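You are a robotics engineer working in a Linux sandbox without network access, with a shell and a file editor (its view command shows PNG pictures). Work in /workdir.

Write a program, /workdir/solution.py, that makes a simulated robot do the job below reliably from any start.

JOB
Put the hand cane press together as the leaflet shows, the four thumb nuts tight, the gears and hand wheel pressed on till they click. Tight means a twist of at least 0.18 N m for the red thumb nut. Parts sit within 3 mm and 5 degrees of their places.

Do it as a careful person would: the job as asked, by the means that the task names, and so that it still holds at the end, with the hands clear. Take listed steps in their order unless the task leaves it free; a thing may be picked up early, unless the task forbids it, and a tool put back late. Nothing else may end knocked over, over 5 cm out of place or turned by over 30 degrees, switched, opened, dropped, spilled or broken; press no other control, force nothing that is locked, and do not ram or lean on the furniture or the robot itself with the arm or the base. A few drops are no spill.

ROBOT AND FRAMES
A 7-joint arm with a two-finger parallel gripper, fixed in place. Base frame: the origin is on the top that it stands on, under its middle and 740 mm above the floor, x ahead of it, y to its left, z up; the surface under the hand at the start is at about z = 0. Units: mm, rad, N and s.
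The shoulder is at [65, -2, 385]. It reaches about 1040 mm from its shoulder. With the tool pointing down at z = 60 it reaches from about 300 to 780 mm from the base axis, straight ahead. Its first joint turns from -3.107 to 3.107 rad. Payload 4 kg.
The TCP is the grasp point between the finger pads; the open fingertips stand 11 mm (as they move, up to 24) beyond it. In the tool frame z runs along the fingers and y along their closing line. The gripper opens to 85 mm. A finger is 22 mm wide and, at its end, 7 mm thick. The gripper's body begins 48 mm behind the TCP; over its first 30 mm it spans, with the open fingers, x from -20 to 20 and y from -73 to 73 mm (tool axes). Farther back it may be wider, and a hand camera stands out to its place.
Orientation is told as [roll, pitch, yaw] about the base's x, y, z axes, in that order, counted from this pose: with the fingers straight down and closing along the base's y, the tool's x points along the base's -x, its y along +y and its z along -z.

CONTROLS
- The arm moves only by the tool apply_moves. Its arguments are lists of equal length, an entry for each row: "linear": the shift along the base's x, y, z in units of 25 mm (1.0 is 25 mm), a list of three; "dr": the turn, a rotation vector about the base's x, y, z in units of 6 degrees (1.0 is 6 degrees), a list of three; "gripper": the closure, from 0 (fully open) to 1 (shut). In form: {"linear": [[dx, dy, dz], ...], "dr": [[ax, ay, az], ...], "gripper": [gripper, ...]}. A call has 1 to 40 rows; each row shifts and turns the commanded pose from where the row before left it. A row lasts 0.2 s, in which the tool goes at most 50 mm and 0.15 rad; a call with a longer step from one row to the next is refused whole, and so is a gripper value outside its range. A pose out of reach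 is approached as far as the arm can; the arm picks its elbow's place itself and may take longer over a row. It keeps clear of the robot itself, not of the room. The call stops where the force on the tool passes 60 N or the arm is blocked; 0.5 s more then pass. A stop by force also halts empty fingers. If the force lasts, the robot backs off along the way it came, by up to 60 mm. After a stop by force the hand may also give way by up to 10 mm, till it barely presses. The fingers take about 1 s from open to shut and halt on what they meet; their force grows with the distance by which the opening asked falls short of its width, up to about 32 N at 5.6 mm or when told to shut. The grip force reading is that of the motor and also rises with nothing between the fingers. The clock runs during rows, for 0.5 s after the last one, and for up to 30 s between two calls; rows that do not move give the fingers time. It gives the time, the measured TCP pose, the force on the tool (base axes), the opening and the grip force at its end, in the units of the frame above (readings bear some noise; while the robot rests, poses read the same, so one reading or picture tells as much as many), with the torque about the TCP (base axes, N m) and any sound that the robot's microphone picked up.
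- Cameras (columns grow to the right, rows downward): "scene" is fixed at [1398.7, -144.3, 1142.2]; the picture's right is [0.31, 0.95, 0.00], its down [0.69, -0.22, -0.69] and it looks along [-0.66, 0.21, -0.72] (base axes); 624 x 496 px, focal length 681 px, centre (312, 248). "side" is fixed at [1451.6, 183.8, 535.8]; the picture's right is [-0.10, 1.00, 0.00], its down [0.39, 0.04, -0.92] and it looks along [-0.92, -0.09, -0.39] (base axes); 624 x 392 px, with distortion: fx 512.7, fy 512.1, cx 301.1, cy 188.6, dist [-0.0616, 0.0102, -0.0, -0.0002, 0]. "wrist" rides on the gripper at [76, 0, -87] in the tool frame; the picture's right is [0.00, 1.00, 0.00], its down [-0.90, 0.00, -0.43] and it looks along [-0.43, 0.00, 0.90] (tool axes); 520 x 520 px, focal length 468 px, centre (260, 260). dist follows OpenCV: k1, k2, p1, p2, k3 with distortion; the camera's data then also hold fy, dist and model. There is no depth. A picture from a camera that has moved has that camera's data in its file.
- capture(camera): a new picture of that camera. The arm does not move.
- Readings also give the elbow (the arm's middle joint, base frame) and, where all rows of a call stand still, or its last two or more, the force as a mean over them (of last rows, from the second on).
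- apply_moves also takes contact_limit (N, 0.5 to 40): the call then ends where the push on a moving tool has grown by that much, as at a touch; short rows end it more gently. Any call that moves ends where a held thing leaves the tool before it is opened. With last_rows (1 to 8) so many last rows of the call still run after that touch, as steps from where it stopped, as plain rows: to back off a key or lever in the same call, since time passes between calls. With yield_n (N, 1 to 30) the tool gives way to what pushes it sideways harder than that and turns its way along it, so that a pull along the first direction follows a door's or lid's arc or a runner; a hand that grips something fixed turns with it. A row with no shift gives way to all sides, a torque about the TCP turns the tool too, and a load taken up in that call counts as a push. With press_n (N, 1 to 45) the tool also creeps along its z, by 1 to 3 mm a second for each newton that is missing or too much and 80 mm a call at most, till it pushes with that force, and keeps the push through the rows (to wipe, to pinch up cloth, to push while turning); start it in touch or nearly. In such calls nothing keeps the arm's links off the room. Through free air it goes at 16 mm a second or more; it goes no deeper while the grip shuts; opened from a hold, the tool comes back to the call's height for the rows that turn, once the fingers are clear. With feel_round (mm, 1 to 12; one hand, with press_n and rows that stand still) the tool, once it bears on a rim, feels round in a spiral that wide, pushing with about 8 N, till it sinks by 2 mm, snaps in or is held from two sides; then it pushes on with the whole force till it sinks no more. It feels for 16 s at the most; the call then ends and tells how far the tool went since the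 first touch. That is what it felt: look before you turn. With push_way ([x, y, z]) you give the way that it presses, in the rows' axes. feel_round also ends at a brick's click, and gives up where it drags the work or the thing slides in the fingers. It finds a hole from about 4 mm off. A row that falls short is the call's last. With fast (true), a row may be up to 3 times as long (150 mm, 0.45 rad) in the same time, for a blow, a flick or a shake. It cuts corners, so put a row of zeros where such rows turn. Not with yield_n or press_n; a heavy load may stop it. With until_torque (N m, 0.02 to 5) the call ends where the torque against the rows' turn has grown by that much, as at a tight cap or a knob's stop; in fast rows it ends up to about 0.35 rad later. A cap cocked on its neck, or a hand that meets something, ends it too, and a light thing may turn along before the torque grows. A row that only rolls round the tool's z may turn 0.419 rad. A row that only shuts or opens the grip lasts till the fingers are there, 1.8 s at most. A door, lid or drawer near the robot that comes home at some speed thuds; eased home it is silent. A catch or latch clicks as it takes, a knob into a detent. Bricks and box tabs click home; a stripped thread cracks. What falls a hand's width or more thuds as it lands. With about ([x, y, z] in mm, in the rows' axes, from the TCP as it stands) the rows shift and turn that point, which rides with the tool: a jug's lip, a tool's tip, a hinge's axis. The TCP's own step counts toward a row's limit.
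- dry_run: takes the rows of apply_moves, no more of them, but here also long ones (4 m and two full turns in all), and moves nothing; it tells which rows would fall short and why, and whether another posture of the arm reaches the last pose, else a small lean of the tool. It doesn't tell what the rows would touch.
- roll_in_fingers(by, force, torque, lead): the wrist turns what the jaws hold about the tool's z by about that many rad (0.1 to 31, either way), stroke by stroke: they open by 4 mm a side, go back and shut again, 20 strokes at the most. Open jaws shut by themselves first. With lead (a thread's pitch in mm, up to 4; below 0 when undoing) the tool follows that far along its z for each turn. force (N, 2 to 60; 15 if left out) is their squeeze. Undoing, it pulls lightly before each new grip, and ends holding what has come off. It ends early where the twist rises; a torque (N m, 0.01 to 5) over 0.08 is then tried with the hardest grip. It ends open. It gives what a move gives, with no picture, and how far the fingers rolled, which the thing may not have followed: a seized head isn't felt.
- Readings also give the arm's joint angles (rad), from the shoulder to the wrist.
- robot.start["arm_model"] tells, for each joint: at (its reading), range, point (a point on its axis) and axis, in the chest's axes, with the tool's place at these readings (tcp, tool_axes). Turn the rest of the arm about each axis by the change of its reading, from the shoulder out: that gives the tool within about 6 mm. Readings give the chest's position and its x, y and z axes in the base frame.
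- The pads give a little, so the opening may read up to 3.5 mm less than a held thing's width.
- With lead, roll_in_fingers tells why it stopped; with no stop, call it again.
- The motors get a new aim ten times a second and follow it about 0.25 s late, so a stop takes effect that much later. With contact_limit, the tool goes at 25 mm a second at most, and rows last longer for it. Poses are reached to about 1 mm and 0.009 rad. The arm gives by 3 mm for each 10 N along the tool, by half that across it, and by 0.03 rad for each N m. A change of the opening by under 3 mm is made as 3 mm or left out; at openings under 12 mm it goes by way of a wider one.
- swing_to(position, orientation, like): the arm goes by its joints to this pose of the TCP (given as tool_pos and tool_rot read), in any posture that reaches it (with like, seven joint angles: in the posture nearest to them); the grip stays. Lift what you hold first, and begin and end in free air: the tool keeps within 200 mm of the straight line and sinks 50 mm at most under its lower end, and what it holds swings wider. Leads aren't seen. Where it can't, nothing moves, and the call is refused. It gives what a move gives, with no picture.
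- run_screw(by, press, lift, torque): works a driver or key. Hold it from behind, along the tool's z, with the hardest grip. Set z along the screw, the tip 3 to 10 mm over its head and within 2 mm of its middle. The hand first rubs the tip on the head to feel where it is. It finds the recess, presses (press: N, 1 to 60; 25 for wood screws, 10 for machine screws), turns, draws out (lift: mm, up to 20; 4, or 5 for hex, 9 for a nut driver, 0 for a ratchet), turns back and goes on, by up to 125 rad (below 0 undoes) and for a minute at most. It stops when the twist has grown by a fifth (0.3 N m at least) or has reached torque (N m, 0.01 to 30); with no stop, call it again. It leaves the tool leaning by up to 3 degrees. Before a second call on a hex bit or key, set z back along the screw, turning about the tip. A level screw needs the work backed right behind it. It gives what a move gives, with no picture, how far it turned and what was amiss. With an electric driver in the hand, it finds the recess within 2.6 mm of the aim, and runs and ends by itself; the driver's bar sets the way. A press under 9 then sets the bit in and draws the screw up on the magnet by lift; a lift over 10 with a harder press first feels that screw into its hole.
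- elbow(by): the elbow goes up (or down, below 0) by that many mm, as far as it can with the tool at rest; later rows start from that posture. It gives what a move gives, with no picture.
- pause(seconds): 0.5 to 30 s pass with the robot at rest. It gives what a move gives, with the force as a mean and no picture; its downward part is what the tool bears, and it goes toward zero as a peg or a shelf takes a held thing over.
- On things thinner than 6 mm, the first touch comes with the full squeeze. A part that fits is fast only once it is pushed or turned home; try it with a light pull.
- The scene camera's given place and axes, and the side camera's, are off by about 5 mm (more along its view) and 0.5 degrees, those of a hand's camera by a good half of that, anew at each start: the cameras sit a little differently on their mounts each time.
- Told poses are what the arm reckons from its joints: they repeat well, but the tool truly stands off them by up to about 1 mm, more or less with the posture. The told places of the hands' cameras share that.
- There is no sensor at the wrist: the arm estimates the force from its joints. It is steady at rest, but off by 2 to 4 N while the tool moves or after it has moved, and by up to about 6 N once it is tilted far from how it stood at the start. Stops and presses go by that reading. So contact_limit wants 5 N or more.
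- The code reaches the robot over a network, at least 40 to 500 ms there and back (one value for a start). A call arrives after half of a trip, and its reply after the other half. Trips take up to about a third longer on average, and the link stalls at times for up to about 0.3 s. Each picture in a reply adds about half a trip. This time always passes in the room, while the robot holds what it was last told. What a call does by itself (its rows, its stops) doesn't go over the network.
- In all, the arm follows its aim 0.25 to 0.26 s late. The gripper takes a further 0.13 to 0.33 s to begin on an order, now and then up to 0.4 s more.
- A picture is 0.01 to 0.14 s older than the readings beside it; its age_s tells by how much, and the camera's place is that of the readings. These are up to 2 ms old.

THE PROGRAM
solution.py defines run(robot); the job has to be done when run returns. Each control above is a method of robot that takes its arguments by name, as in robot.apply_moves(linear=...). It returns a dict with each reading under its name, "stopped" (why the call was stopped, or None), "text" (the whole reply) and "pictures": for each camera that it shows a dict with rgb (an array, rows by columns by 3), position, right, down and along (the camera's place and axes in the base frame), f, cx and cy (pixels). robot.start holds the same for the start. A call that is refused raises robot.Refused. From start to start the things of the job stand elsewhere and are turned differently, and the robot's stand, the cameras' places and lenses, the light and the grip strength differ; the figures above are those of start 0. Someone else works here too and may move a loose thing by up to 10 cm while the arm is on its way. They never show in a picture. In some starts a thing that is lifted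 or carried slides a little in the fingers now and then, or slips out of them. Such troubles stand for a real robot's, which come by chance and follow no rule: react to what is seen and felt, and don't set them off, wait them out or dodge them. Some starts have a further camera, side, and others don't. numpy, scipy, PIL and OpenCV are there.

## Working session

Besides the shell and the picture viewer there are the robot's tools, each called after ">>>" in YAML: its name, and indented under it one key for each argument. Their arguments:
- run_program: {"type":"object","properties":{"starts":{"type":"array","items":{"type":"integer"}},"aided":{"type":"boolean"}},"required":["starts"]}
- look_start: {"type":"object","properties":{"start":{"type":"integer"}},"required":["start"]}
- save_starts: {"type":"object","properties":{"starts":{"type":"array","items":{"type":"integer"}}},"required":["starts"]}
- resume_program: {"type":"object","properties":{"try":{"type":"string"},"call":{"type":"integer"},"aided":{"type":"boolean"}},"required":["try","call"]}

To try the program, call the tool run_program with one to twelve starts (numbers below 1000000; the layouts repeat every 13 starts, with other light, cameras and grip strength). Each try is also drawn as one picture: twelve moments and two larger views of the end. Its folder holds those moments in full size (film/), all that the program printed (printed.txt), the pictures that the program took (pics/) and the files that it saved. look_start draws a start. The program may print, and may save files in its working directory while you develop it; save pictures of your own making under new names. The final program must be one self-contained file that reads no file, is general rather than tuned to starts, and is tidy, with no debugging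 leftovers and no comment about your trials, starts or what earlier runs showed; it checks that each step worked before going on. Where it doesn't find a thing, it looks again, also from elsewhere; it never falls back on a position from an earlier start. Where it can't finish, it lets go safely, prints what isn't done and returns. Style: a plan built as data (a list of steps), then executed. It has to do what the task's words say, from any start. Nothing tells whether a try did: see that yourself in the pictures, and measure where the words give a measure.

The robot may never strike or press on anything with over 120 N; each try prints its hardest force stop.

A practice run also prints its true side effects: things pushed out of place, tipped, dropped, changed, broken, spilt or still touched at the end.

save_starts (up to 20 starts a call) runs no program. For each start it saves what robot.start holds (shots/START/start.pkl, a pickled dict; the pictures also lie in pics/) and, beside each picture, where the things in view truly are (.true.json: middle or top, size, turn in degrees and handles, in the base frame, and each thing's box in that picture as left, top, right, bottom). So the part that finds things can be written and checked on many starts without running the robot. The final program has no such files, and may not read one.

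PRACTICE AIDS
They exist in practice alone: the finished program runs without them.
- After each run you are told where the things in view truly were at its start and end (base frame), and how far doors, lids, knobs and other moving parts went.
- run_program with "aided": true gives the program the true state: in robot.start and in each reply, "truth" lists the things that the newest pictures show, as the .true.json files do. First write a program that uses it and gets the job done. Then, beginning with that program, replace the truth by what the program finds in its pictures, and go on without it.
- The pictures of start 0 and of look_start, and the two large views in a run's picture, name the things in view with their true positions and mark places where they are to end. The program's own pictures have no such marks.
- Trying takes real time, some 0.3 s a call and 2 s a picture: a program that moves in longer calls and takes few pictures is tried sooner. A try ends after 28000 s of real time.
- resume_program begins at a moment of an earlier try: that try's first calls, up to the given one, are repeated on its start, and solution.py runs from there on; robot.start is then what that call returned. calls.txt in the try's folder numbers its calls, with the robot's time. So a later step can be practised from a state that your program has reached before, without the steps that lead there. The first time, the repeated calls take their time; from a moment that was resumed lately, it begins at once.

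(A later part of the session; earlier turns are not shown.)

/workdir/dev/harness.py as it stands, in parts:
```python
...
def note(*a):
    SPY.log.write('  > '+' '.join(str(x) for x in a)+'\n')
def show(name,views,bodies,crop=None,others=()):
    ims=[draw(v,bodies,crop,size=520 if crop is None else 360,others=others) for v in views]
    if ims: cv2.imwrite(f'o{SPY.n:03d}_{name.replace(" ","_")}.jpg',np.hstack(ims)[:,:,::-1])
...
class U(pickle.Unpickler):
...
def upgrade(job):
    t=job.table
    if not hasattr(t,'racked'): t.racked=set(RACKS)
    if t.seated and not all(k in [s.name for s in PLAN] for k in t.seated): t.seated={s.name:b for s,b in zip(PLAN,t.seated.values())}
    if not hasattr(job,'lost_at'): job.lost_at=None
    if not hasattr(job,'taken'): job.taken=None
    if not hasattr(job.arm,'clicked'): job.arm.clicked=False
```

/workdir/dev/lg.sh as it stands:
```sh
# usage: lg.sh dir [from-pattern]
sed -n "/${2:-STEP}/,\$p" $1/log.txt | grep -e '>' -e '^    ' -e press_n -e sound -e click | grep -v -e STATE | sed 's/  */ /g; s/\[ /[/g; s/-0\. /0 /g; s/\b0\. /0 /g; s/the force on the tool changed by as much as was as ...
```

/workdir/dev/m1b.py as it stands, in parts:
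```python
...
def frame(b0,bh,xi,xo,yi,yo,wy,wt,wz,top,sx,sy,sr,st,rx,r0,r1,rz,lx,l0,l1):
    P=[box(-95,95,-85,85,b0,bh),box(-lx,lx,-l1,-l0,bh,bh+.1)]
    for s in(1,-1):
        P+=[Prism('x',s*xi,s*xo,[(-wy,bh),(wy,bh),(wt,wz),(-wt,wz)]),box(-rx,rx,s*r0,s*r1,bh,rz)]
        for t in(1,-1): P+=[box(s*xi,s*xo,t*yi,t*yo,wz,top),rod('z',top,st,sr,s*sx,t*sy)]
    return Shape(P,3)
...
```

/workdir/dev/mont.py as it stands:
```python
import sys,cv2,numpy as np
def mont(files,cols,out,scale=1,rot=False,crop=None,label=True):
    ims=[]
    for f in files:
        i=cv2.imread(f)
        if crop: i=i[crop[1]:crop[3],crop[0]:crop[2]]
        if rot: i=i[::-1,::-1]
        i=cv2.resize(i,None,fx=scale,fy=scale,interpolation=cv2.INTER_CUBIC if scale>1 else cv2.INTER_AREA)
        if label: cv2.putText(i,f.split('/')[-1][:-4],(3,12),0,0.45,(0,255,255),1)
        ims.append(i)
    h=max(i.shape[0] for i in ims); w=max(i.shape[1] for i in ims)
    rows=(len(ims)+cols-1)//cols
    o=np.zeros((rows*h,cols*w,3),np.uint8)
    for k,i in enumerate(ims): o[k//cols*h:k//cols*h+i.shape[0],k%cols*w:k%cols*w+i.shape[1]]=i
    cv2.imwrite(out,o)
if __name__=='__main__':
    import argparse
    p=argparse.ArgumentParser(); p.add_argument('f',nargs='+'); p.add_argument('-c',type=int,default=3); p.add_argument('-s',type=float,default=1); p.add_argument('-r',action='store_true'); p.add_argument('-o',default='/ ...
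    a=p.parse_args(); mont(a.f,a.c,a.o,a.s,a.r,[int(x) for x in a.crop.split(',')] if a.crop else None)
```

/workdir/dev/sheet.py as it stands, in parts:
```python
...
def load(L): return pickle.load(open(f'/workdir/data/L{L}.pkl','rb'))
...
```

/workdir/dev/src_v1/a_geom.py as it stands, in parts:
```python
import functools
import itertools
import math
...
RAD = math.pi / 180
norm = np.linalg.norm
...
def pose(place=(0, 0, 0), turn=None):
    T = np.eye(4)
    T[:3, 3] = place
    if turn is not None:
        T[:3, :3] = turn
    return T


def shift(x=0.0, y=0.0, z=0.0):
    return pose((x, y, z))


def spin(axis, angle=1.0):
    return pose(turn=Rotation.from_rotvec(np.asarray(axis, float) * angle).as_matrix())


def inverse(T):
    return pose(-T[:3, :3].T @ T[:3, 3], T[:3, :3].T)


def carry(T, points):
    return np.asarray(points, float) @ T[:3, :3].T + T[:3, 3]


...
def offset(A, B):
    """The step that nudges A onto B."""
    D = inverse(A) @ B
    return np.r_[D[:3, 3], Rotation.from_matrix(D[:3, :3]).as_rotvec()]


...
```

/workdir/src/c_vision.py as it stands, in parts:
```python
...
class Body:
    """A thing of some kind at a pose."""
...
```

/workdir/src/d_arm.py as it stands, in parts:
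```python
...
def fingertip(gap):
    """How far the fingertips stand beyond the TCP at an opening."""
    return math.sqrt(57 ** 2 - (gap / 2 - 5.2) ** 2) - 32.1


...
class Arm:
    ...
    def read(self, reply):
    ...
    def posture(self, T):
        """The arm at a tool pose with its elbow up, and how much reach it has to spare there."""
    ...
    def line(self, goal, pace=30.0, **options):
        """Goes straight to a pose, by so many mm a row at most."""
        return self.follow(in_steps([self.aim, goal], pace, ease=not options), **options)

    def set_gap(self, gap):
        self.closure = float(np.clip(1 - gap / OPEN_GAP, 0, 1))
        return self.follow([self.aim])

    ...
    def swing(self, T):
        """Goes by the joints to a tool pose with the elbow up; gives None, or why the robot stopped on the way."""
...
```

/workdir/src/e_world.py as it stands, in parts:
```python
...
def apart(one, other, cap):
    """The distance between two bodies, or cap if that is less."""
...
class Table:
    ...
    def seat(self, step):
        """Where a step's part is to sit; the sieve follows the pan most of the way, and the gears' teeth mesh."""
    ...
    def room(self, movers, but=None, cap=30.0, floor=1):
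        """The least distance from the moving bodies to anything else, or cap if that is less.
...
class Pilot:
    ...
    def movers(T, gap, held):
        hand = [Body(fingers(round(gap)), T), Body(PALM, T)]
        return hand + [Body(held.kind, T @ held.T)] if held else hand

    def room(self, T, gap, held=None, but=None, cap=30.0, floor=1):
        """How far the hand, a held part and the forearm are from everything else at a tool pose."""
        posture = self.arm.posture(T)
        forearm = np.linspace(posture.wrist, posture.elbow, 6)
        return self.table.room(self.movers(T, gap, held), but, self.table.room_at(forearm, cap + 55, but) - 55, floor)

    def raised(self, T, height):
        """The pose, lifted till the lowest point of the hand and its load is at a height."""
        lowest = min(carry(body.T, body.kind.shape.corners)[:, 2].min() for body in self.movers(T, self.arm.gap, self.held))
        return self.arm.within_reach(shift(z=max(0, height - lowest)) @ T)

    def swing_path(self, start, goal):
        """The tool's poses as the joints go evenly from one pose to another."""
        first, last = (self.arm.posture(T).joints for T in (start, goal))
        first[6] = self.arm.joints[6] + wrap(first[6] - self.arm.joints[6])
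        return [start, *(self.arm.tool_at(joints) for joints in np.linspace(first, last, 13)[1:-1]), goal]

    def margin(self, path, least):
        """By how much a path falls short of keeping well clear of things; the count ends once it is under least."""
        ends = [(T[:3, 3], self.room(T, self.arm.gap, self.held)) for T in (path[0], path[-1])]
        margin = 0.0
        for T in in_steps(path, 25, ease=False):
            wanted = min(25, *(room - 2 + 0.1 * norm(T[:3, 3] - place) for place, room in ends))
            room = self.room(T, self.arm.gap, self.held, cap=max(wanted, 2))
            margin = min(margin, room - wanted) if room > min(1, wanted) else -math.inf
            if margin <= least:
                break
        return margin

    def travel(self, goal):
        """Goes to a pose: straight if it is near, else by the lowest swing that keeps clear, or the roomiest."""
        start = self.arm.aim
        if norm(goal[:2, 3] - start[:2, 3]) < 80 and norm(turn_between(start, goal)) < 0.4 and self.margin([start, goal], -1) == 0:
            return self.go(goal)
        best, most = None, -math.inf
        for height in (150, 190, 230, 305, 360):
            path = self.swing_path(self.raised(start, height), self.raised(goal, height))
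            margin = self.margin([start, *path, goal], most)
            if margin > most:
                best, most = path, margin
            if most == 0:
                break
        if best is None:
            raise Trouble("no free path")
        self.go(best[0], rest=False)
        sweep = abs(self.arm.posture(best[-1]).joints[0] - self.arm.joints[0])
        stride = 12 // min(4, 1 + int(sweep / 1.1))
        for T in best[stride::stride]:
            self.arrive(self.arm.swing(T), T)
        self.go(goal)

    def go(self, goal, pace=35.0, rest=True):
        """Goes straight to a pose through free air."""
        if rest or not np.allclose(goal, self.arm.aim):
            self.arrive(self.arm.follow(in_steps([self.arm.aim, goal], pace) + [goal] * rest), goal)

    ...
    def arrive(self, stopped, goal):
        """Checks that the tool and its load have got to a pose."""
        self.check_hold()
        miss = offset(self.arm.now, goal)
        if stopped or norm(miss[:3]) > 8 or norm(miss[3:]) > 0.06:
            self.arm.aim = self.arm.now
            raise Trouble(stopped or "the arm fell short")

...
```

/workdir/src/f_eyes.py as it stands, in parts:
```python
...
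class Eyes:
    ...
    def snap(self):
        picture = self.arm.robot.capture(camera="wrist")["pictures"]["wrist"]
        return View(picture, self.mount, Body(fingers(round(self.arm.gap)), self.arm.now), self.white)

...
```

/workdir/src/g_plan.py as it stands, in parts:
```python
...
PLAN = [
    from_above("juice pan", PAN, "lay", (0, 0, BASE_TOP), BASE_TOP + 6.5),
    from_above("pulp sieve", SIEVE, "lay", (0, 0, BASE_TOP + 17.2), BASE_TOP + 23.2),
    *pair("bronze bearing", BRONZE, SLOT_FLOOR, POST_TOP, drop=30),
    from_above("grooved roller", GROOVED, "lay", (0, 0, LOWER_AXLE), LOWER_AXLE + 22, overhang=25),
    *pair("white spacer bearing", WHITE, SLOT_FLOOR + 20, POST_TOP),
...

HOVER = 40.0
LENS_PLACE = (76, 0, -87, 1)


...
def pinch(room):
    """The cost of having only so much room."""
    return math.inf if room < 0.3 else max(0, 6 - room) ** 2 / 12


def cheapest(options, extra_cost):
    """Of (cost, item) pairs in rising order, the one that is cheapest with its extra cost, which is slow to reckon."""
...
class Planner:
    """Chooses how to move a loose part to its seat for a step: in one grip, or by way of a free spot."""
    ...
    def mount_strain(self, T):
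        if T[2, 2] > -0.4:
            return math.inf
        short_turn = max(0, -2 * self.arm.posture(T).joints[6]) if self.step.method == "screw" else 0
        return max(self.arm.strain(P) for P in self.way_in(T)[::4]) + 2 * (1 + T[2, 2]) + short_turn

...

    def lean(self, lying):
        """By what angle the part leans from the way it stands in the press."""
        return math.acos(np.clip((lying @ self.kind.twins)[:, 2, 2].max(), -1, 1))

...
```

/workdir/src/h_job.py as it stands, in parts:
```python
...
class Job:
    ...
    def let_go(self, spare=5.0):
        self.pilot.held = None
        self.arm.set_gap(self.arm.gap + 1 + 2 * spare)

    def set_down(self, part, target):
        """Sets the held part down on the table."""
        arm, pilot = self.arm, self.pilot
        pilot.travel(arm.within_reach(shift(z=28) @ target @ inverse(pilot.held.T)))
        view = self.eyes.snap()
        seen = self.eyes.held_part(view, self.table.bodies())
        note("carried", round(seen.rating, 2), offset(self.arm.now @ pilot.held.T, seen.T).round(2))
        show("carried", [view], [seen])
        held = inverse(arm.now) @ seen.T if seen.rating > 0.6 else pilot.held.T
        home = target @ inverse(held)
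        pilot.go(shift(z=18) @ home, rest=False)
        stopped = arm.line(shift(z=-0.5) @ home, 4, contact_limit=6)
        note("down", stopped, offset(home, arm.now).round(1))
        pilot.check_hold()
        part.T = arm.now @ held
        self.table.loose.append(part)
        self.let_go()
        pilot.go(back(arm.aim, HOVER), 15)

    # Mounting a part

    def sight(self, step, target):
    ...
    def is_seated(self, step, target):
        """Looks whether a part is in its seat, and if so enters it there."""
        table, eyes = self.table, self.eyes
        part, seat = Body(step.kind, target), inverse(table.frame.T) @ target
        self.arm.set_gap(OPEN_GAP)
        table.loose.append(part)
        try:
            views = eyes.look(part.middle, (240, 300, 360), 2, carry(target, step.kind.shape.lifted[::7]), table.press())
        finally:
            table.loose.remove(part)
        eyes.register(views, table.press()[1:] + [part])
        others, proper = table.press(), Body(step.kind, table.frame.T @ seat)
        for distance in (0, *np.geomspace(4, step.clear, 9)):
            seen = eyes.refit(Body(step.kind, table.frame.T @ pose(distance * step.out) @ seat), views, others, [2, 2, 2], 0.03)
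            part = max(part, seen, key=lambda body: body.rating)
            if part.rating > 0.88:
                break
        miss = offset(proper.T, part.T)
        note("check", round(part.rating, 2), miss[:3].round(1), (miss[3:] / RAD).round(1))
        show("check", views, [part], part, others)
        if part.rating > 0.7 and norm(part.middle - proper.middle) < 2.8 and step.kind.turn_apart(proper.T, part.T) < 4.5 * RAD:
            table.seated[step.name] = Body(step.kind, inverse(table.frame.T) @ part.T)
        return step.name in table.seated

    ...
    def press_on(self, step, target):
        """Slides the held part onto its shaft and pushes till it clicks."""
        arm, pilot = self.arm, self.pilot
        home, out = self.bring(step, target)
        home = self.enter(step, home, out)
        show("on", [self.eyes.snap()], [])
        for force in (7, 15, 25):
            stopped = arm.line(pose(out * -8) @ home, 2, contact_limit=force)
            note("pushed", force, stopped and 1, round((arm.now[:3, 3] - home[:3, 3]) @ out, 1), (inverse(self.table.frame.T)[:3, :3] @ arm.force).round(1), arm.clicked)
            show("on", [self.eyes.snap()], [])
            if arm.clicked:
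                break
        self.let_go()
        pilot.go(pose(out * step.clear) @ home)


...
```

```bash
cd /workdir; bash dev/lg.sh runs/023_start9 STEP 250; tail -4 runs/023_start9/log.txt | cut -c1-250; cd runs/023_start9; ls o*.jpg
```

```text
 > STEP brass gear
 > search [('brass gear', 1.01, [733.0, 117.0, 31.2, -0.2, 0.0, 45.1])] 1.2s
 > search ('NONE', ['hand wheel']) 0.0s
 > choice 4.86 inf
 > pick 64 0.8 [0.18 0.18 -0.97] [-0.26 0 -0.97]
 > hover 1.1 [-0.44 0.14 -0.32 0 0 0 ]
 > gripped 44.8 45.5 [-0.12 0.11 0.08 0 0 0 ]
 > sight 1.06 [-0.13 0.49 0.04 0 0 0 ] 0.96 [0.7 -0.486 -0.456 0.002 -0.002 0 ]
 > sight 0.0 [0 0 0 0 0 0.] 0.0 [0 0 0 0 0 0.]
 > entry [-0.6 0.01 -0.58 0 0 0 ]
 > entered None 4.2 lead 12
 > pushed 7 1 -2.3 [3.1 0.1 -1.3] False
 > pushed 15 None -2.4 [10.8 1.3 -4.2] False
 > pushed 25 None -2.5 [10.7 1.4 -4.1] False
 > register 0.94 [-0.212 -0.16 -0.293 0 0 -0.002]
 > check 0.99 [2.2 0.7 -0.3] [0.1 0.4 -0.3]
 > STEP black gear
 > search [('black gear', 1.02, [771.7, 155.8, 31.2, -9.2, 0.1, 45.2])] 0.6s
 > search ('NONE', ['hand wheel']) 1.0s
 > choice 2.13 inf
 > pick 64 0.8 [0.18 0.18 -0.97] [-0.26 0.3 -0.92]
 > hover 1.01 [0.58 -0.56 0.1 0 0 0 ]
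 > gripped 44.8 45.5 [0.36 -0.59 0.41 0 0 0 ]
 > sight 1.0 [-1.61 0.4 -0.34 -0.01 0 0 ] 1.1 [0.446 -0.279 -0.322 -0.001 0.001 -0.001]
 > sight 1.0 [0.03 -0.01 -0.2 0 0 0 ] 1.03 [0.41 -0.144 -0.328 0 0 -0.002]
 > entry [-0.28 -0.12 -0.21 0 0 0 ]
 > entered None 24.6 lead 33
 > pushed 7 1 -2.4 [2.1 1.2 -2. ] False
 > pushed 15 None -2.5 [12. 4.6 -5.5] False
 > pushed 25 None -2.6 [12. 4.5 -5.3] False
 > register 0.95 [0.192 0.046 0.014 -0.002 -0.002 0 ]
 > check 0.88 [2.3 1.2 -0.1] [-1.3 0.4 -0.4]
 > STEP hand wheel
 > search [('hand wheel', 1.07, [890.8, 211.9, 65.8, 0.0, 0.2, 45.1])] 1.2s
 > choice 2.45 inf
 > pick 33 1.1 [0.5 0.5 -0.71] [0.71 0 -0.71]
 > hover 0.9 [-0.07 -0.3 0.82 0 0 0 ]
 > gripped 15.6 14.8 [0.79 0.21 -0.71 0 0 0 ]
 > TROUBLE it found no way there; nothing moved [903. 223. 350.]
#104 t2438.1 apply_moves 6  p[902.7, 223.7, 172.7] f[0.7, 0.3, -4.0] gap15.6/38.0 J0.019,1.192  
#105 t2440.5 apply_moves 7  p[903.1, 223.3, 350.3] f[1.8, 1.0, -3.8] gap15.6/37.4 J0.117,0.887  
  > TROUBLE it found no way there; nothing moved [903. 223. 350.]
  > STATE end
o009_brass_gear.jpg
o009_hand_wheel.jpg
o022_sight.jpg
o025_sight.jpg
o028_on.jpg
o030_on.jpg
o032_on.jpg
o034_on.jpg
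o044_check.jpg
o053_black_gear.jpg
o053_hand_wheel.jpg
o066_sight.jpg
o069_sight.jpg
o072_on.jpg
o074_on.jpg
o076_on.jpg
o078_on.jpg
o088_check.jpg
o096_hand_wheel.jpg
```

```bash
cd /workdir && sed -n '/entry/,/register/p' runs/023_start9/log.txt | head -24 | cut -c1-210; cd runs/023_start9; python3 ../../dev/mont.py o044_check.jpg o088_check.jpg o069_sight.jpg o078_on.jpg -c 2 -s 1; ls ../../v/a.png v 2>/dev/null
```

```text
  > entry [-0.6   0.01 -0.58 -0.   -0.   -0.  ]
#27 t2290.6 apply_moves 4 {'contact_limit': 7} p[651.5, -40.3, 99.7] f[-0.4, -1.0, -0.7] gap44.8/37.5 J0.0,2.621  
  > entered None 4.2 lead 12
#28 t2290.6 capture  {'camera': 'wrist'} 
#29 t2292.5 apply_moves 6 {'contact_limit': 7} p[646.2, -36.4, 99.9] f[2.4, -2.0, -1.3] gap44.8/37.3 J-0.005,2.618 stopped in row 6: the force on the tool changed by as much as was asked; the commanded pose now
  > pushed 7 1 -2.3 [ 3.1  0.1 -1.3] False
#30 t2292.5 capture  {'camera': 'wrist'} 
#31 t2293.9 apply_moves 3 {'contact_limit': 15} p[645.9, -36.6, 100.0] f[9.0, -6.1, -4.2] gap44.8/37.2 J-0.003,2.615  
  > pushed 15 None -2.4 [10.8  1.3 -4.2] False
#32 t2293.9 capture  {'camera': 'wrist'} 
#33 t2294.8 apply_moves 1 {'contact_limit': 25} p[645.9, -36.5, 100.0] f[9.0, -6.0, -4.1] gap44.8/37.4 J-0.003,2.615  {'mean force': [9.02, -6.07, -4.1]}
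  > pushed 25 None -2.5 [10.7  1.4 -4.1] False
#34 t2294.8 capture  {'camera': 'wrist'} 
#35 t2296.8 apply_moves 1  p[645.9, -36.6, 99.9] f[1.2, -0.4, -1.6] gap56.4/0.1 J-0.005,2.615  {'mean force': [1.56, -0.7, -1.6]}
#36 t2298.1 apply_moves 4  p[675.5, -62.5, 99.8] f[0.4, -0.3, -2.2] gap56.4/0.0 J-0.002,2.625  
#37 t2299.5 apply_moves 1  p[675.5, -62.2, 99.7] f[0.3, 1.1, -2.6] gap85.2/0.0 J-0.003,2.632  {'mean force': [0.24, 0.87, -2.41]}
#38 t2301.9 apply_moves 6  p[675.7, -62.3, 243.9] f[0.4, 0.7, -2.8] gap85.2/0.1 J-0.024,2.585  
#39 t2313.9 swing_to   p[632.0, -95.9, 243.8] f[1.0, 0.1, -0.1] gap85.2/0.1 J0.024,-1.285  
#40 t2315.2 apply_moves 4  p[632.1, -95.7, 201.9] f[1.2, -0.5, 0.4] gap85.2/0.1 J0.019,-1.253  
#41 t2315.2 capture  {'camera': 'wrist'} 
#42 t2321.3 swing_to   p[693.5, -15.6, 269.3] f[0.6, 1.0, -0.9] gap85.2/0.0 J-0.019,0.365  
#43 t2322.3 apply_moves 2  p[693.5, -15.8, 269.4] f[0.6, 1.0, -0.8] gap85.2/0.1 J-0.019,0.365  {'mean force': [0.65, 1.04, -0.8]}
#44 t2322.3 capture  {'camera': 'wrist'} 
  > register 0.94 [-0.212 -0.16  -0.293 -0.     0.    -0.002]
../../v/a.png
```

View /workdir/v/a.png

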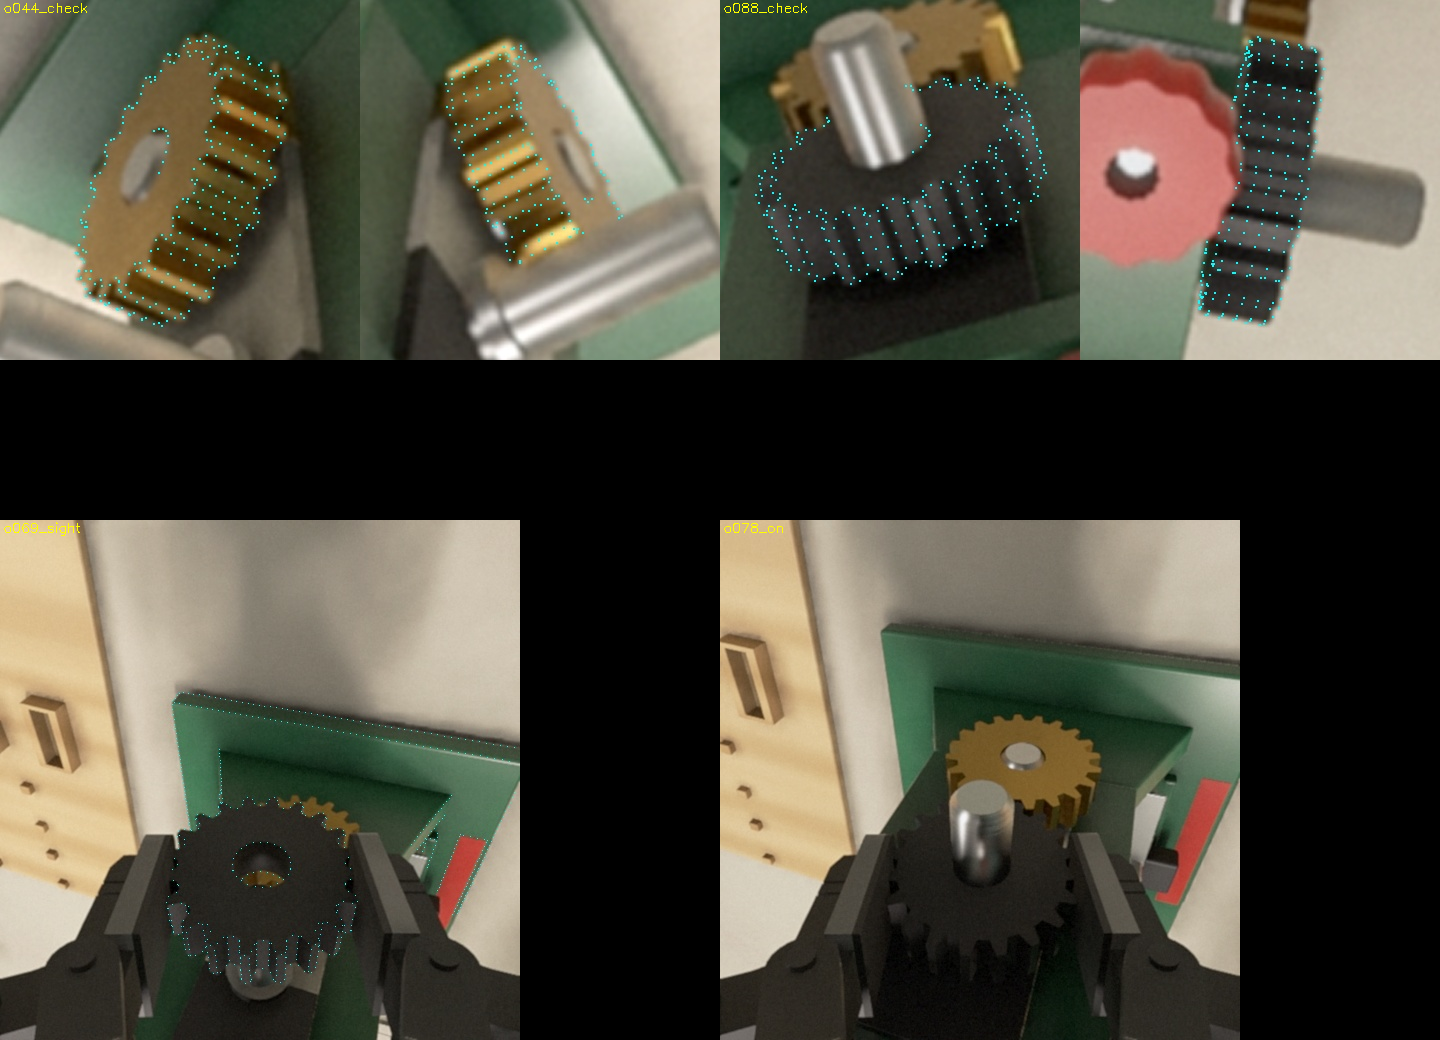

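```bash
cd /workdir && tail -12 runs/023_start9/calls.txt; cat > dev/t_path.py <<'E'
import sys; sys.path.insert(0,'/workdir/dev')
import harness as H
from harness import *
np.set_printoptions(suppress=True,linewidth=150)
class S: 
    log=open('/dev/null','w'); n=0
H.SPY=S()
c,p,job=H.U(open(sys.argv[1],'rb')).load(); H.upgrade(job)
step=PLAN[18]; arm=job.arm; pl=job.pilot
target=job.table.seat(step); out=job.table.frame.T[:3,:3]@step.out
goal=pose(out*step.clear)@target@inverse(pl.held.T)
print(arm.joints, arm.posture(arm.now).joints.round(2), arm.posture(goal).joints.round(2), goal[:3,3].round())
for h in (150,190,230,305,360):
    path=pl.swing_path(pl.raised(arm.aim if 0 else shift(z=-178)@arm.aim,h),pl.raised(goal,h))
    print(h,pl.margin([shift(z=-178)@arm.aim,*path,goal],-99), [ (T[:3,3].round().tolist(),arm.posture(T).joints.round(2).tolist(), round(arm.posture(T).spare)) for T in path[::12]])
E
python3 dev/t_path.py runs/023_start9/state_105_end.pkl
```

```text
834 2413.4 s swing_to
835 2414.4 s apply_moves
836 2414.5 s capture
837 2417.9 s apply_moves
838 2429.3 s swing_to
839 2430.5 s apply_moves
840 2430.6 s capture
841 2432.4 s apply_moves
842 2434.0 s apply_moves
843 2436.3 s apply_moves
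844 2438.1 s apply_moves
845 2440.5 s apply_moves
[ 0.119  1.119  0.117  0.449 -0.684  1.019  0.887] [ 0.1   1.12  0.    0.44 -0.56  1.    0.86] [ 0.12  0.81  0.    1.74  1.57  0.55 -2.24] [703. -86. 193.]
150 -1.207374548649554 [([903.0, 224.0, 270.0], [0.1, 1.15, 0.0, 0.63, -0.66, 0.82, 1.01], 35), ([703.0, -86.0, 270.0], [0.12, 0.67, 0.0, 1.7, 1.28, 0.58, -1.9], 243)]
190 -7.105427357601002e-15 [([903.0, 224.0, 310.0], [0.1, 1.13, 0.0, 0.56, -0.61, 0.9, 0.94], 28), ([703.0, -86.0, 310.0], [0.12, 0.61, 0.0, 1.66, 1.14, 0.62, -1.73], 233)]
230 -3.552713678800501e-15 [([903.0, 224.0, 350.0], [0.1, 1.11, 0.0, 0.46, -0.56, 0.99, 0.86], 19), ([703.0, -86.0, 350.0], [0.12, 0.55, 0.0, 1.61, 1.01, 0.67, -1.57], 220)]
305 -3.552713678800501e-15 [([888.0, 222.0, 425.0], [0.1, 1.06, 0.0, 0.33, -0.51, 1.15, 0.75], 10), ([703.0, -86.0, 425.0], [0.12, 0.47, 0.0, 1.48, 0.83, 0.79, -1.32], 188)]
360 -7.105427357601002e-15 [([863.0, 220.0, 480.0], [0.1, 0.97, 0.0, 0.35, -0.5, 1.21, 0.72], 11), ([703.0, -86.0, 480.0], [0.12, 0.43, 0.0, 1.36, 0.73, 0.91, -1.17], 160)]
```

```bash
cd /workdir && python3 - <<'E'
p='src/e_world.py'; s=open(p).read()
s=s.replace('''        sweep = abs(self.arm.posture(best[-1]).joints[0] - self.arm.joints[0])
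        stride = 12 // min(4, 1 + int(sweep / 1.1))
        for T in best[stride::stride]:
            self.arrive(self.arm.swing(T), T)
        self.go(goal)
''','''        self.swing_along(best)
        self.go(goal)

    def swing_along(self, path):
        """Swings along a path, in as many pieces as keep each swing near to its straight line."""
        places = np.array([T[:3, 3] for T in path])
        astray = norm(places - np.linspace(places[0], places[-1], len(path)), axis=1).max()
        if astray < 130 and places[:, 2].min() > places[[0, -1], 2].min() - 35:
            with contextlib.suppress(self.arm.robot.Refused):
                return self.arrive(self.arm.swing(path[-1]), path[-1])
        if len(path) == 2:
            return self.go(path[-1])
        self.swing_along(path[:len(path) // 2 + 1])
        self.swing_along(path[len(path) // 2:])
''')
s=s.replace("margin = min(margin, room - wanted) if","margin = min(margin, round(room - wanted, 3)) if")
open(p,'w').write(s)
p='src/a_geom.py'; s=open(p).read()
s=s.replace("import functools\n","import contextlib\nimport functools\n")
open(p,'w').write(s)
p='src/h_job.py'; s=open(p).read()
a=s.index("        show(\"on\", [self.eyes.snap()], [])\n        for force"); b=s.index("        self.let_go()\n        pilot.go(pose(out * step.clear) @ home)\n\n\ndef step_for")
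s=s[:a]+'''        arm.clicked = False
        F = inverse(self.table.frame.T)[:3, :3]
        arm.line(pose(out * -4) @ home, 3, contact_limit=7)
        for k in range(14):
            stopped = arm.line(pose(out * -2) @ arm.aim, 2)
            note("pushed", round((arm.aim[:3, 3] - home[:3, 3]) @ out, 1), round((arm.now[:3, 3] - home[:3, 3]) @ out, 1), (F @ arm.force).round(1), arm.clicked)
            if arm.clicked or arm.force @ out > 38:
                break
        show("on", [self.eyes.snap()], [])
        if arm.clicked:
            arm.line(pose(out * -3) @ home, 2)
            for k in range(8):
                arm.line(pose(out * 1.2) @ arm.aim, 2)
                note("pulled", round((arm.aim[:3, 3] - home[:3, 3]) @ out, 1), round((arm.now[:3, 3] - home[:3, 3]) @ out, 1), (F @ arm.force).round(1))
                if (arm.now[:3, 3] - home[:3, 3]) @ out > -0.5:
                    break
        else:
            arm.line(pose(out * -3) @ home, 2)
'''+s[b:]
s=s.replace("miss = offset(proper.T, part.T)","miss = np.r_[inverse(table.frame.T)[:3, :3] @ (part.middle - proper.middle), offset(proper.T, part.T)[3:]]")
open(p,'w').write(s)
E
```

```text
(no output)
```

>>> resume_program:
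  try: "020_start9"
  call: 740

```text
start 9: the program ran to its end; ended at 2339 s after 54 calls; force stops 0; side effects: none; picture: runs/024_start9/film.png
truly, at the start (base frame, mm): green cane press frame middle [578.0, 24.0, 95.0], turned -41.0 degrees; steel juice pan middle [228.0, -271.0, 19.0], turned 117.0 degrees; pulp sieve middle [355.0, -109.0, 19.0], turned 46.0 degrees; bronze bearing middle [332.0, -354.0, 18.0], turned 129.0 degrees; white spacer bearing middle [522.0, -161.0, 27.0], turned 138.0 degrees; black pressure bearing middle [347.0, -219.0, 27.0], turned -35.0 degrees; green yoke middle [413.0, -160.0, 14.0], turned 135.0 degrees; bronze bearing middle [379.0, -372.0, 18.0], turned 46.0 degrees; white spacer bearing middle [417.0, -333.0, 31.0], turned 46.0 degrees; black pressure bearing middle [455.0, -293.0, 27.0], turned 46.0 degrees; green yoke middle [540.0, -263.0, 14.0], turned -129.0 degrees; grooved short roller middle [734.0, 232.0, 30.0], turned 134.0 degrees; fluted long roller middle [688.0, 292.0, 30.0], turned 136.0 degrees; red thumb nut middle [773.0, 36.0, 16.0], turned 171.0 degrees; red thumb nut middle [846.0, 56.0, 16.0], turned -115.0 degrees; red thumb nut middle [944.0, 134.0, 11.0], turned -70.0 degrees
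truly, at the end (base frame, mm): green cane press frame middle [578.0, 24.0, 95.0], turned -41.0 degrees; steel juice pan middle [577.0, 24.0, 28.0], turned -42.0 degrees; pulp sieve middle [577.0, 23.0, 44.0], turned 138.0 degrees; bronze bearing middle [626.0, -18.0, 75.0], turned -41.0 degrees; white spacer bearing middle [530.0, 66.0, 108.0], turned -41.0 degrees; black pressure bearing middle [530.0, 66.0, 150.0], turned 139.0 degrees; green yoke middle [530.0, 66.0, 174.0], turned -41.0 degrees; white spacer bearing middle [626.0, -18.0, 108.0], turned 139.0 degrees; black pressure bearing middle [626.0, -19.0, 150.0], turned -41.0 degrees; green yoke middle [626.0, -19.0, 174.0], turned 139.0 degrees; grooved short roller middle [582.0, 20.0, 84.0], turned -132.0 degrees; fluted long roller middle [592.0, 12.0, 130.0], turned -133.0 degrees; red thumb nut middle [644.0, 2.0, 187.0], turned -158.0 degrees; red thumb nut middle [548.0, 87.0, 187.0], turned 91.0 degrees; red thumb nut middle [512.0, 46.0, 187.0], turned -147.0 degrees; red thumb nut middle [608.0, -39.0, 187.0], turned 164.0 degrees
resumed 023_start9/state_001_16.pkl
brass gear: the part is not in its seat
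FAILED gave up on the brass gear
cpu 6
```

```bash
cd /workdir; bash dev/lg.sh runs/024_start9 entry 250; cd runs/024_start9; python3 ../../dev/mont.py o*check.jpg  -c 2 -s 1
```

```text
 > entry [-0.38 -0.41 -0.14 0 0 0 ]
 > entered None 4.1 lead 12
 > pushed -6.0 -2.6 [7.2 -0.5 -2.5] False
 > pushed -8.0 -2.7 [10.9 0.4 -3.8] False
 > pushed -10.0 -2.7 [12.9 0.9 -3.5] False
 > pushed -12.0 -2.4 [15.1 1.1 -3.9] False
 > pushed -14.0 -2.6 [17.6 1.5 -5.6] False
 > pushed -16.0 -2.7 [19.5 2. -4.8] False
 > pushed -18.0 -3.1 [22.5 2. -5.6] False
 > pushed -20.0 -3.3 [26. 2.8 -7.3] False
 > pushed -22.0 -6.7 [23.3 3.1 -7.2] False
 > pushed -24.0 -6.8 [25.1 2.7 -7.4] False
 > pushed -26.0 -6.9 [27.6 2.8 -7.7] False
 > pushed -28.0 -7.0 [28.2 2.6 -7.3] False
 > pushed -30.0 -7.0 [29.5 1. -7.1] False
 > pushed -32.0 -7.1 [30.4 -0.1 -6.5] False
 > register 0.92 [-0.432 -0.081 -0.223 0 0 -0.002]
 > check 0.93 [2.8 0.8 -0.4] [1.1 -0.1 -0.5]
 > TROUBLE the part is not in its seat [694. -15. 269.]
```

View /workdir/v/a.png

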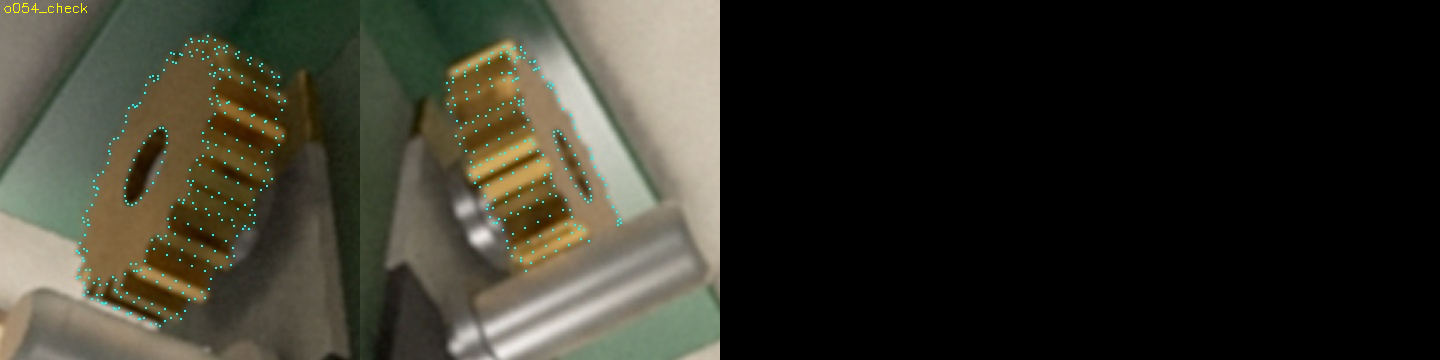

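```bash
cd /workdir && sed -n '/entry/,/register/p' runs/024_start9/log.txt | grep '^#' | head -22 | cut -c1-250; cd runs/024_start9; python3 ../../dev/mont.py ../023_start9/o044_check.jpg ../023_start9/pics/*wrist*.png -c 4 -s 0.1 >/dev/null; ls pics | head -20; ls ../004_start1/pics | head -30
```

```text
#27 t2290.1 apply_moves 4 {'contact_limit': 7} p[651.6, -40.2, 99.5] f[0.1, -0.7, 0.1] gap44.8/36.7 J-0.005,2.616  
#28 t2291.3 apply_moves 3 {'contact_limit': 7} p[646.3, -36.4, 99.7] f[3.1, -4.1, -2.3] gap44.8/36.6 J-0.007,2.611  
#29 t2292.5 apply_moves 3  p[646.1, -36.3, 99.7] f[5.1, -5.1, -2.5] gap44.8/37.0 J-0.007,2.611  
#30 t2293.7 apply_moves 3  p[646.0, -36.3, 99.8] f[8.4, -6.9, -3.8] gap44.8/37.1 J-0.007,2.611  
#31 t2294.8 apply_moves 3  p[645.8, -36.6, 100.1] f[10.3, -7.8, -3.5] gap44.8/36.5 J-0.007,2.609  
#32 t2296.0 apply_moves 3  p[645.9, -36.9, 100.5] f[12.1, -9.1, -3.9] gap44.8/36.9 J-0.007,2.608  
#33 t2297.2 apply_moves 3  p[645.7, -36.8, 100.7] f[14.2, -10.5, -5.6] gap44.8/36.6 J-0.005,2.606  
#34 t2298.4 apply_moves 3  p[645.6, -36.8, 100.8] f[16.0, -11.4, -4.8] gap44.8/37.1 J-0.005,2.606  
#35 t2299.6 apply_moves 3  p[645.2, -36.6, 100.9] f[18.2, -13.3, -5.6] gap44.8/37.0 J-0.005,2.606  
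#36 t2300.8 apply_moves 3  p[644.9, -36.6, 101.1] f[21.4, -15.0, -7.3] gap44.8/36.5 J-0.005,2.602  
#37 t2302.0 apply_moves 3  p[642.2, -34.6, 101.7] f[19.6, -13.0, -7.2] gap44.8/36.9 J-0.007,2.604  
#38 t2303.2 apply_moves 3  p[642.1, -34.6, 101.7] f[20.7, -14.5, -7.4] gap44.8/37.0 J-0.007,2.606  
#39 t2304.3 apply_moves 3  p[642.0, -34.5, 101.8] f[22.6, -16.1, -7.7] gap44.8/36.5 J-0.009,2.604  
#40 t2305.5 apply_moves 3  p[641.9, -34.5, 101.9] f[22.9, -16.6, -7.3] gap44.8/37.1 J-0.009,2.604  
#41 t2306.7 apply_moves 3  p[641.9, -34.5, 102.0] f[22.8, -18.7, -7.1] gap44.8/36.8 J-0.007,2.604  
#42 t2307.9 apply_moves 3  p[641.8, -34.4, 102.1] f[22.8, -20.1, -6.5] gap44.8/37.2 J-0.007,2.602  
#43 t2307.9 capture  {'camera': 'wrist'} 
#44 t2311.8 apply_moves 16  p[647.9, -35.9, 100.9] f[-2.0, 0.9, 3.2] gap44.8/37.0 J-0.019,2.609  
#45 t2313.9 apply_moves 1  p[647.9, -35.8, 100.8] f[0.0, 0.8, 0.1] gap56.4/0.2 J-0.019,2.608  {'mean force': [-0.12, 0.74, 0.19]}
#46 t2315.2 apply_moves 4  p[677.4, -62.9, 99.7] f[0.5, -0.3, 0.1] gap56.4/0.1 J-0.016,2.621  
#47 t2316.6 apply_moves 1  p[677.4, -62.7, 99.7] f[0.5, -0.4, 0.0] gap85.2/0.0 J-0.016,2.621  {'mean force': [0.48, -0.34, 0.06]}
#48 t2318.9 apply_moves 6  p[678.6, -62.6, 244.3] f[2.8, 0.2, -2.4] gap85.2/0.1 J-0.035,2.576  
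808_wrist.json
808_wrist.png
812_wrist.json
812_wrist.png
817_wrist.json
817_wrist.png
825_wrist.json
825_wrist.png
828_wrist.json
828_wrist.png
846_wrist.json
846_wrist.png
854_wrist.json
854_wrist.png
857_wrist.json
857_wrist.png
000_scene.json
000_scene.png
000_side.json
000_side.png
000_wrist.json
000_wrist.png
004_wrist.json
004_wrist.png
006_wrist.json
006_wrist.png
008_wrist.json
008_wrist.png
011_wrist.json
011_wrist.png
013_wrist.json
013_wrist.png
015_wrist.json
015_wrist.png
018_wrist.json
018_wrist.png
020_wrist.json
020_wrist.png
022_wrist.json
022_wrist.png
```

```bash
cd /workdir && python3 dev/mont.py runs/004_start1/pics/0{04,06,08,11,13,15,18,20,22}_wrist.png -c 3 -s 0.8
```

```text
(no output)
```

View /workdir/v/a.png

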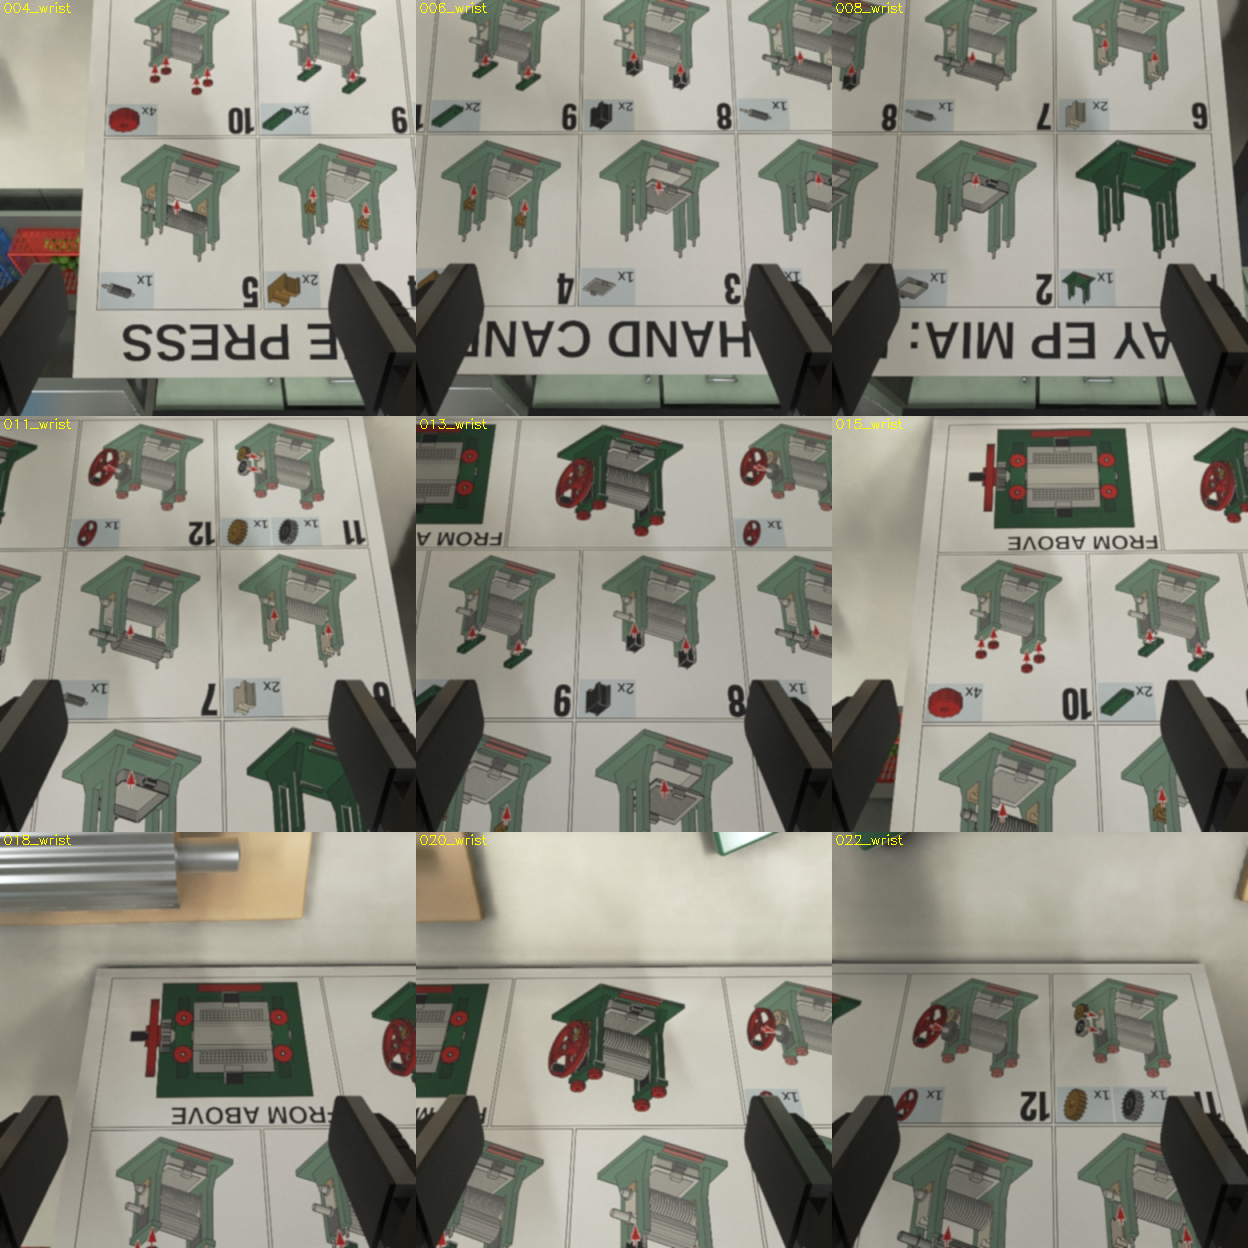

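```bash
cd /workdir && python3 - <<'E'
p='src/g_plan.py'; s=open(p).read()
s=s.replace('''    def lean(self, lying):''','''    def push(self, gap):
        """The best tool pose from which the fingertips, on either side of the shaft, push the part home."""
        seat = self.table.seat(self.step)
        face = pose(carry(self.part.T, self.kind.shape.middle * X), seat[:3, :3]) @ shift(HUB_FACES[self.kind], 0, 0)
        options = []
        for turn, tilt, side in itertools.product(range(-40, 41, 10), (10, 15, 20, 28, 36, 45), SIDES):
            T = (face @ spin(X, turn * RAD) @ shift(z=-3) @ spin(Y, tilt * RAD) @ shift(11, 0, fingertip(gap))
                 @ pose(turn=TOOL_DOWN) @ spin(Z, (1 - side) * math.pi / 2))
            options.append((self.mount_strain(T) + abs(turn) / 40 - tilt / 45, T))

        def lack_of_room(T):
            out = seat[:3, 0]
            own = min(apart(body, self.part, 6) for body in self.pilot.movers(pose(4 * out) @ T, gap, None))
            return pinch(min(own + 2, *(self.pilot.room(pose(way * out) @ T, gap, but=self.part, cap=6) for way in (-4, 10, 25))))

        return cheapest(sorted(options, key=lambda option: option[0]), lack_of_room)[1]

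    def lean(self, lying):''')
s=s.replace("HOVER = 40.0\n","HOVER = 40.0\nHUB_FACES = {BRASS_GEAR: 6.0, BLACK_GEAR: 6.0, WHEEL: 9.7}\n")
s=s.replace("carry(self.part.T, self.kind.shape.middle * X)","self.part.T[:3, 3]")
open(p,'w').write(s)
p='src/h_job.py'; s=open(p).read()
a=s.index("        arm.clicked = False\n"); b=s.index("\n\ndef step_for")
s=s[:a]+'''        arm.clicked = False
        F = inverse(self.table.frame.T)[:3, :3]
        arm.line(pose(out * -8) @ home, 3, contact_limit=10)
        note("slid", round((arm.now[:3, 3] - home[:3, 3]) @ out, 1), (F @ arm.force).round(1), arm.clicked)
        part = Body(step.kind, arm.now @ pilot.held.T)
        arm.line(arm.now, 3)
        self.let_go()
        pilot.go(pose(out * step.clear) @ home)
        self.table.loose.append(part)
        T = Planner(pilot, part, step).push(22)
        arm.set_gap(22)
        pilot.travel(pose(out * 25) @ T)
        self.table.loose.remove(part)
        show("on", [self.eyes.snap()], [part])
        arm.line(pose(out * -3) @ T, 3, contact_limit=7)
        for k in range(20):
            arm.line(pose(out * -2.5) @ arm.aim, 2.5)
            note("pushed", round((arm.aim[:3, 3] - T[:3, 3]) @ out, 1), (F @ (arm.now[:3, 3] - T[:3, 3])).round(1), (F @ arm.force).round(1), arm.clicked)
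            if arm.clicked or arm.force @ out > 46:
                break
        show("on", [self.eyes.snap()], [part])
        arm.line(pose(out * 25) @ T, 5)
'''+s[b:]
open(p,'w').write(s)
E
cat > dev/t_push.py <<'E'
import sys; sys.path.insert(0,'/workdir/dev')
import harness as H
from harness import *
class S: 
    log=open('/dev/null','w'); n=0
H.SPY=S()
c,p,job=H.U(open(sys.argv[1],'rb')).load(); H.upgrade(job)
F=inverse(job.table.frame.T)
for step in PLAN[16:]:
    part=[b for b in job.table.loose if b.kind is step.kind][0]
    part.T=job.table.seat(step)
    t=time.time();T=Planner(job.pilot,part,step).push(22)
    print(step.name,T is not None and ((F@T)[:3].round(2).tolist(),job.arm.posture(T).joints.round(2)),time.time()-t)
    job.table.loose.remove(part); job.table.seated[step.name]=Body(step.kind,step.seat)
E
python3 dev/t_push.py runs/020_start9/state_206_16.pkl
```

```text
brass gear ([[-0.98, 0.0, -0.17, 107.81], [-0.0, 1.0, 0.0, 0.0], [0.17, 0.0, -0.98, 103.72]], array([-0.13,  1.11,  0.  ,  1.01, -0.11,  1.17,  2.6 ])) 0.10024738311767578
black gear ([[0.98, 0.0, -0.17, 107.81], [0.03, -0.99, 0.15, -3.02], [-0.17, -0.16, -0.97, 149.48]], array([-0.2 ,  0.99,  0.  ,  1.14, -0.25,  1.1 , -0.39])) 0.06002545356750488
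hand wheel ([[0.98, 0.0, -0.17, 127.81], [0.0, -1.0, 0.0, 0.0], [-0.17, -0.0, -0.98, 149.72]], array([-0.15,  1.09,  0.  ,  0.89, -0.1 ,  1.31, -0.54])) 0.0802772045135498
```

>>> resume_program:
  try: "020_start9"
  call: 740

```text
start 9: the program ran to its end; ended at 2556 s after 189 calls; force stops 0; side effects: none; picture: runs/025_start9/film.png
truly, at the start (base frame, mm): green cane press frame middle [578.0, 24.0, 95.0], turned -41.0 degrees; steel juice pan middle [228.0, -271.0, 19.0], turned 117.0 degrees; pulp sieve middle [355.0, -109.0, 19.0], turned 46.0 degrees; bronze bearing middle [332.0, -354.0, 18.0], turned 129.0 degrees; white spacer bearing middle [522.0, -161.0, 27.0], turned 138.0 degrees; black pressure bearing middle [347.0, -219.0, 27.0], turned -35.0 degrees; green yoke middle [413.0, -160.0, 14.0], turned 135.0 degrees; bronze bearing middle [379.0, -372.0, 18.0], turned 46.0 degrees; white spacer bearing middle [417.0, -333.0, 31.0], turned 46.0 degrees; black pressure bearing middle [455.0, -293.0, 27.0], turned 46.0 degrees; green yoke middle [540.0, -263.0, 14.0], turned -129.0 degrees; grooved short roller middle [734.0, 232.0, 30.0], turned 134.0 degrees; fluted long roller middle [688.0, 292.0, 30.0], turned 136.0 degrees; red thumb nut middle [773.0, 36.0, 16.0], turned 171.0 degrees; red thumb nut middle [846.0, 56.0, 16.0], turned -115.0 degrees; red thumb nut middle [944.0, 134.0, 11.0], turned -70.0 degrees
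truly, at the end (base frame, mm): green cane press frame middle [578.0, 24.0, 95.0], turned -42.0 degrees; steel juice pan middle [576.0, 24.0, 28.0], turned -42.0 degrees; pulp sieve middle [577.0, 23.0, 44.0], turned 138.0 degrees; bronze bearing middle [625.0, -18.0, 75.0], turned -42.0 degrees; white spacer bearing middle [529.0, 67.0, 108.0], turned -42.0 degrees; black pressure bearing middle [529.0, 67.0, 150.0], turned 138.0 degrees; green yoke middle [529.0, 66.0, 174.0], turned -41.0 degrees; white spacer bearing middle [625.0, -18.0, 108.0], turned 138.0 degrees; black pressure bearing middle [625.0, -18.0, 150.0], turned -42.0 degrees; green yoke middle [626.0, -18.0, 174.0], turned 139.0 degrees; grooved short roller middle [582.0, 20.0, 84.0], turned -138.0 degrees; fluted long roller middle [589.0, 13.0, 130.0], turned 82.0 degrees; red thumb nut middle [643.0, 2.0, 187.0], turned -158.0 degrees; red thumb nut middle [548.0, 87.0, 187.0], turned 91.0 degrees; red thumb nut middle [512.0, 46.0, 187.0], turned -147.0 degrees; red thumb nut middle [608.0, -38.0, 187.0], turned 164.0 degrees
resumed 024_start9/state_001_16.pkl
cpu 19
```

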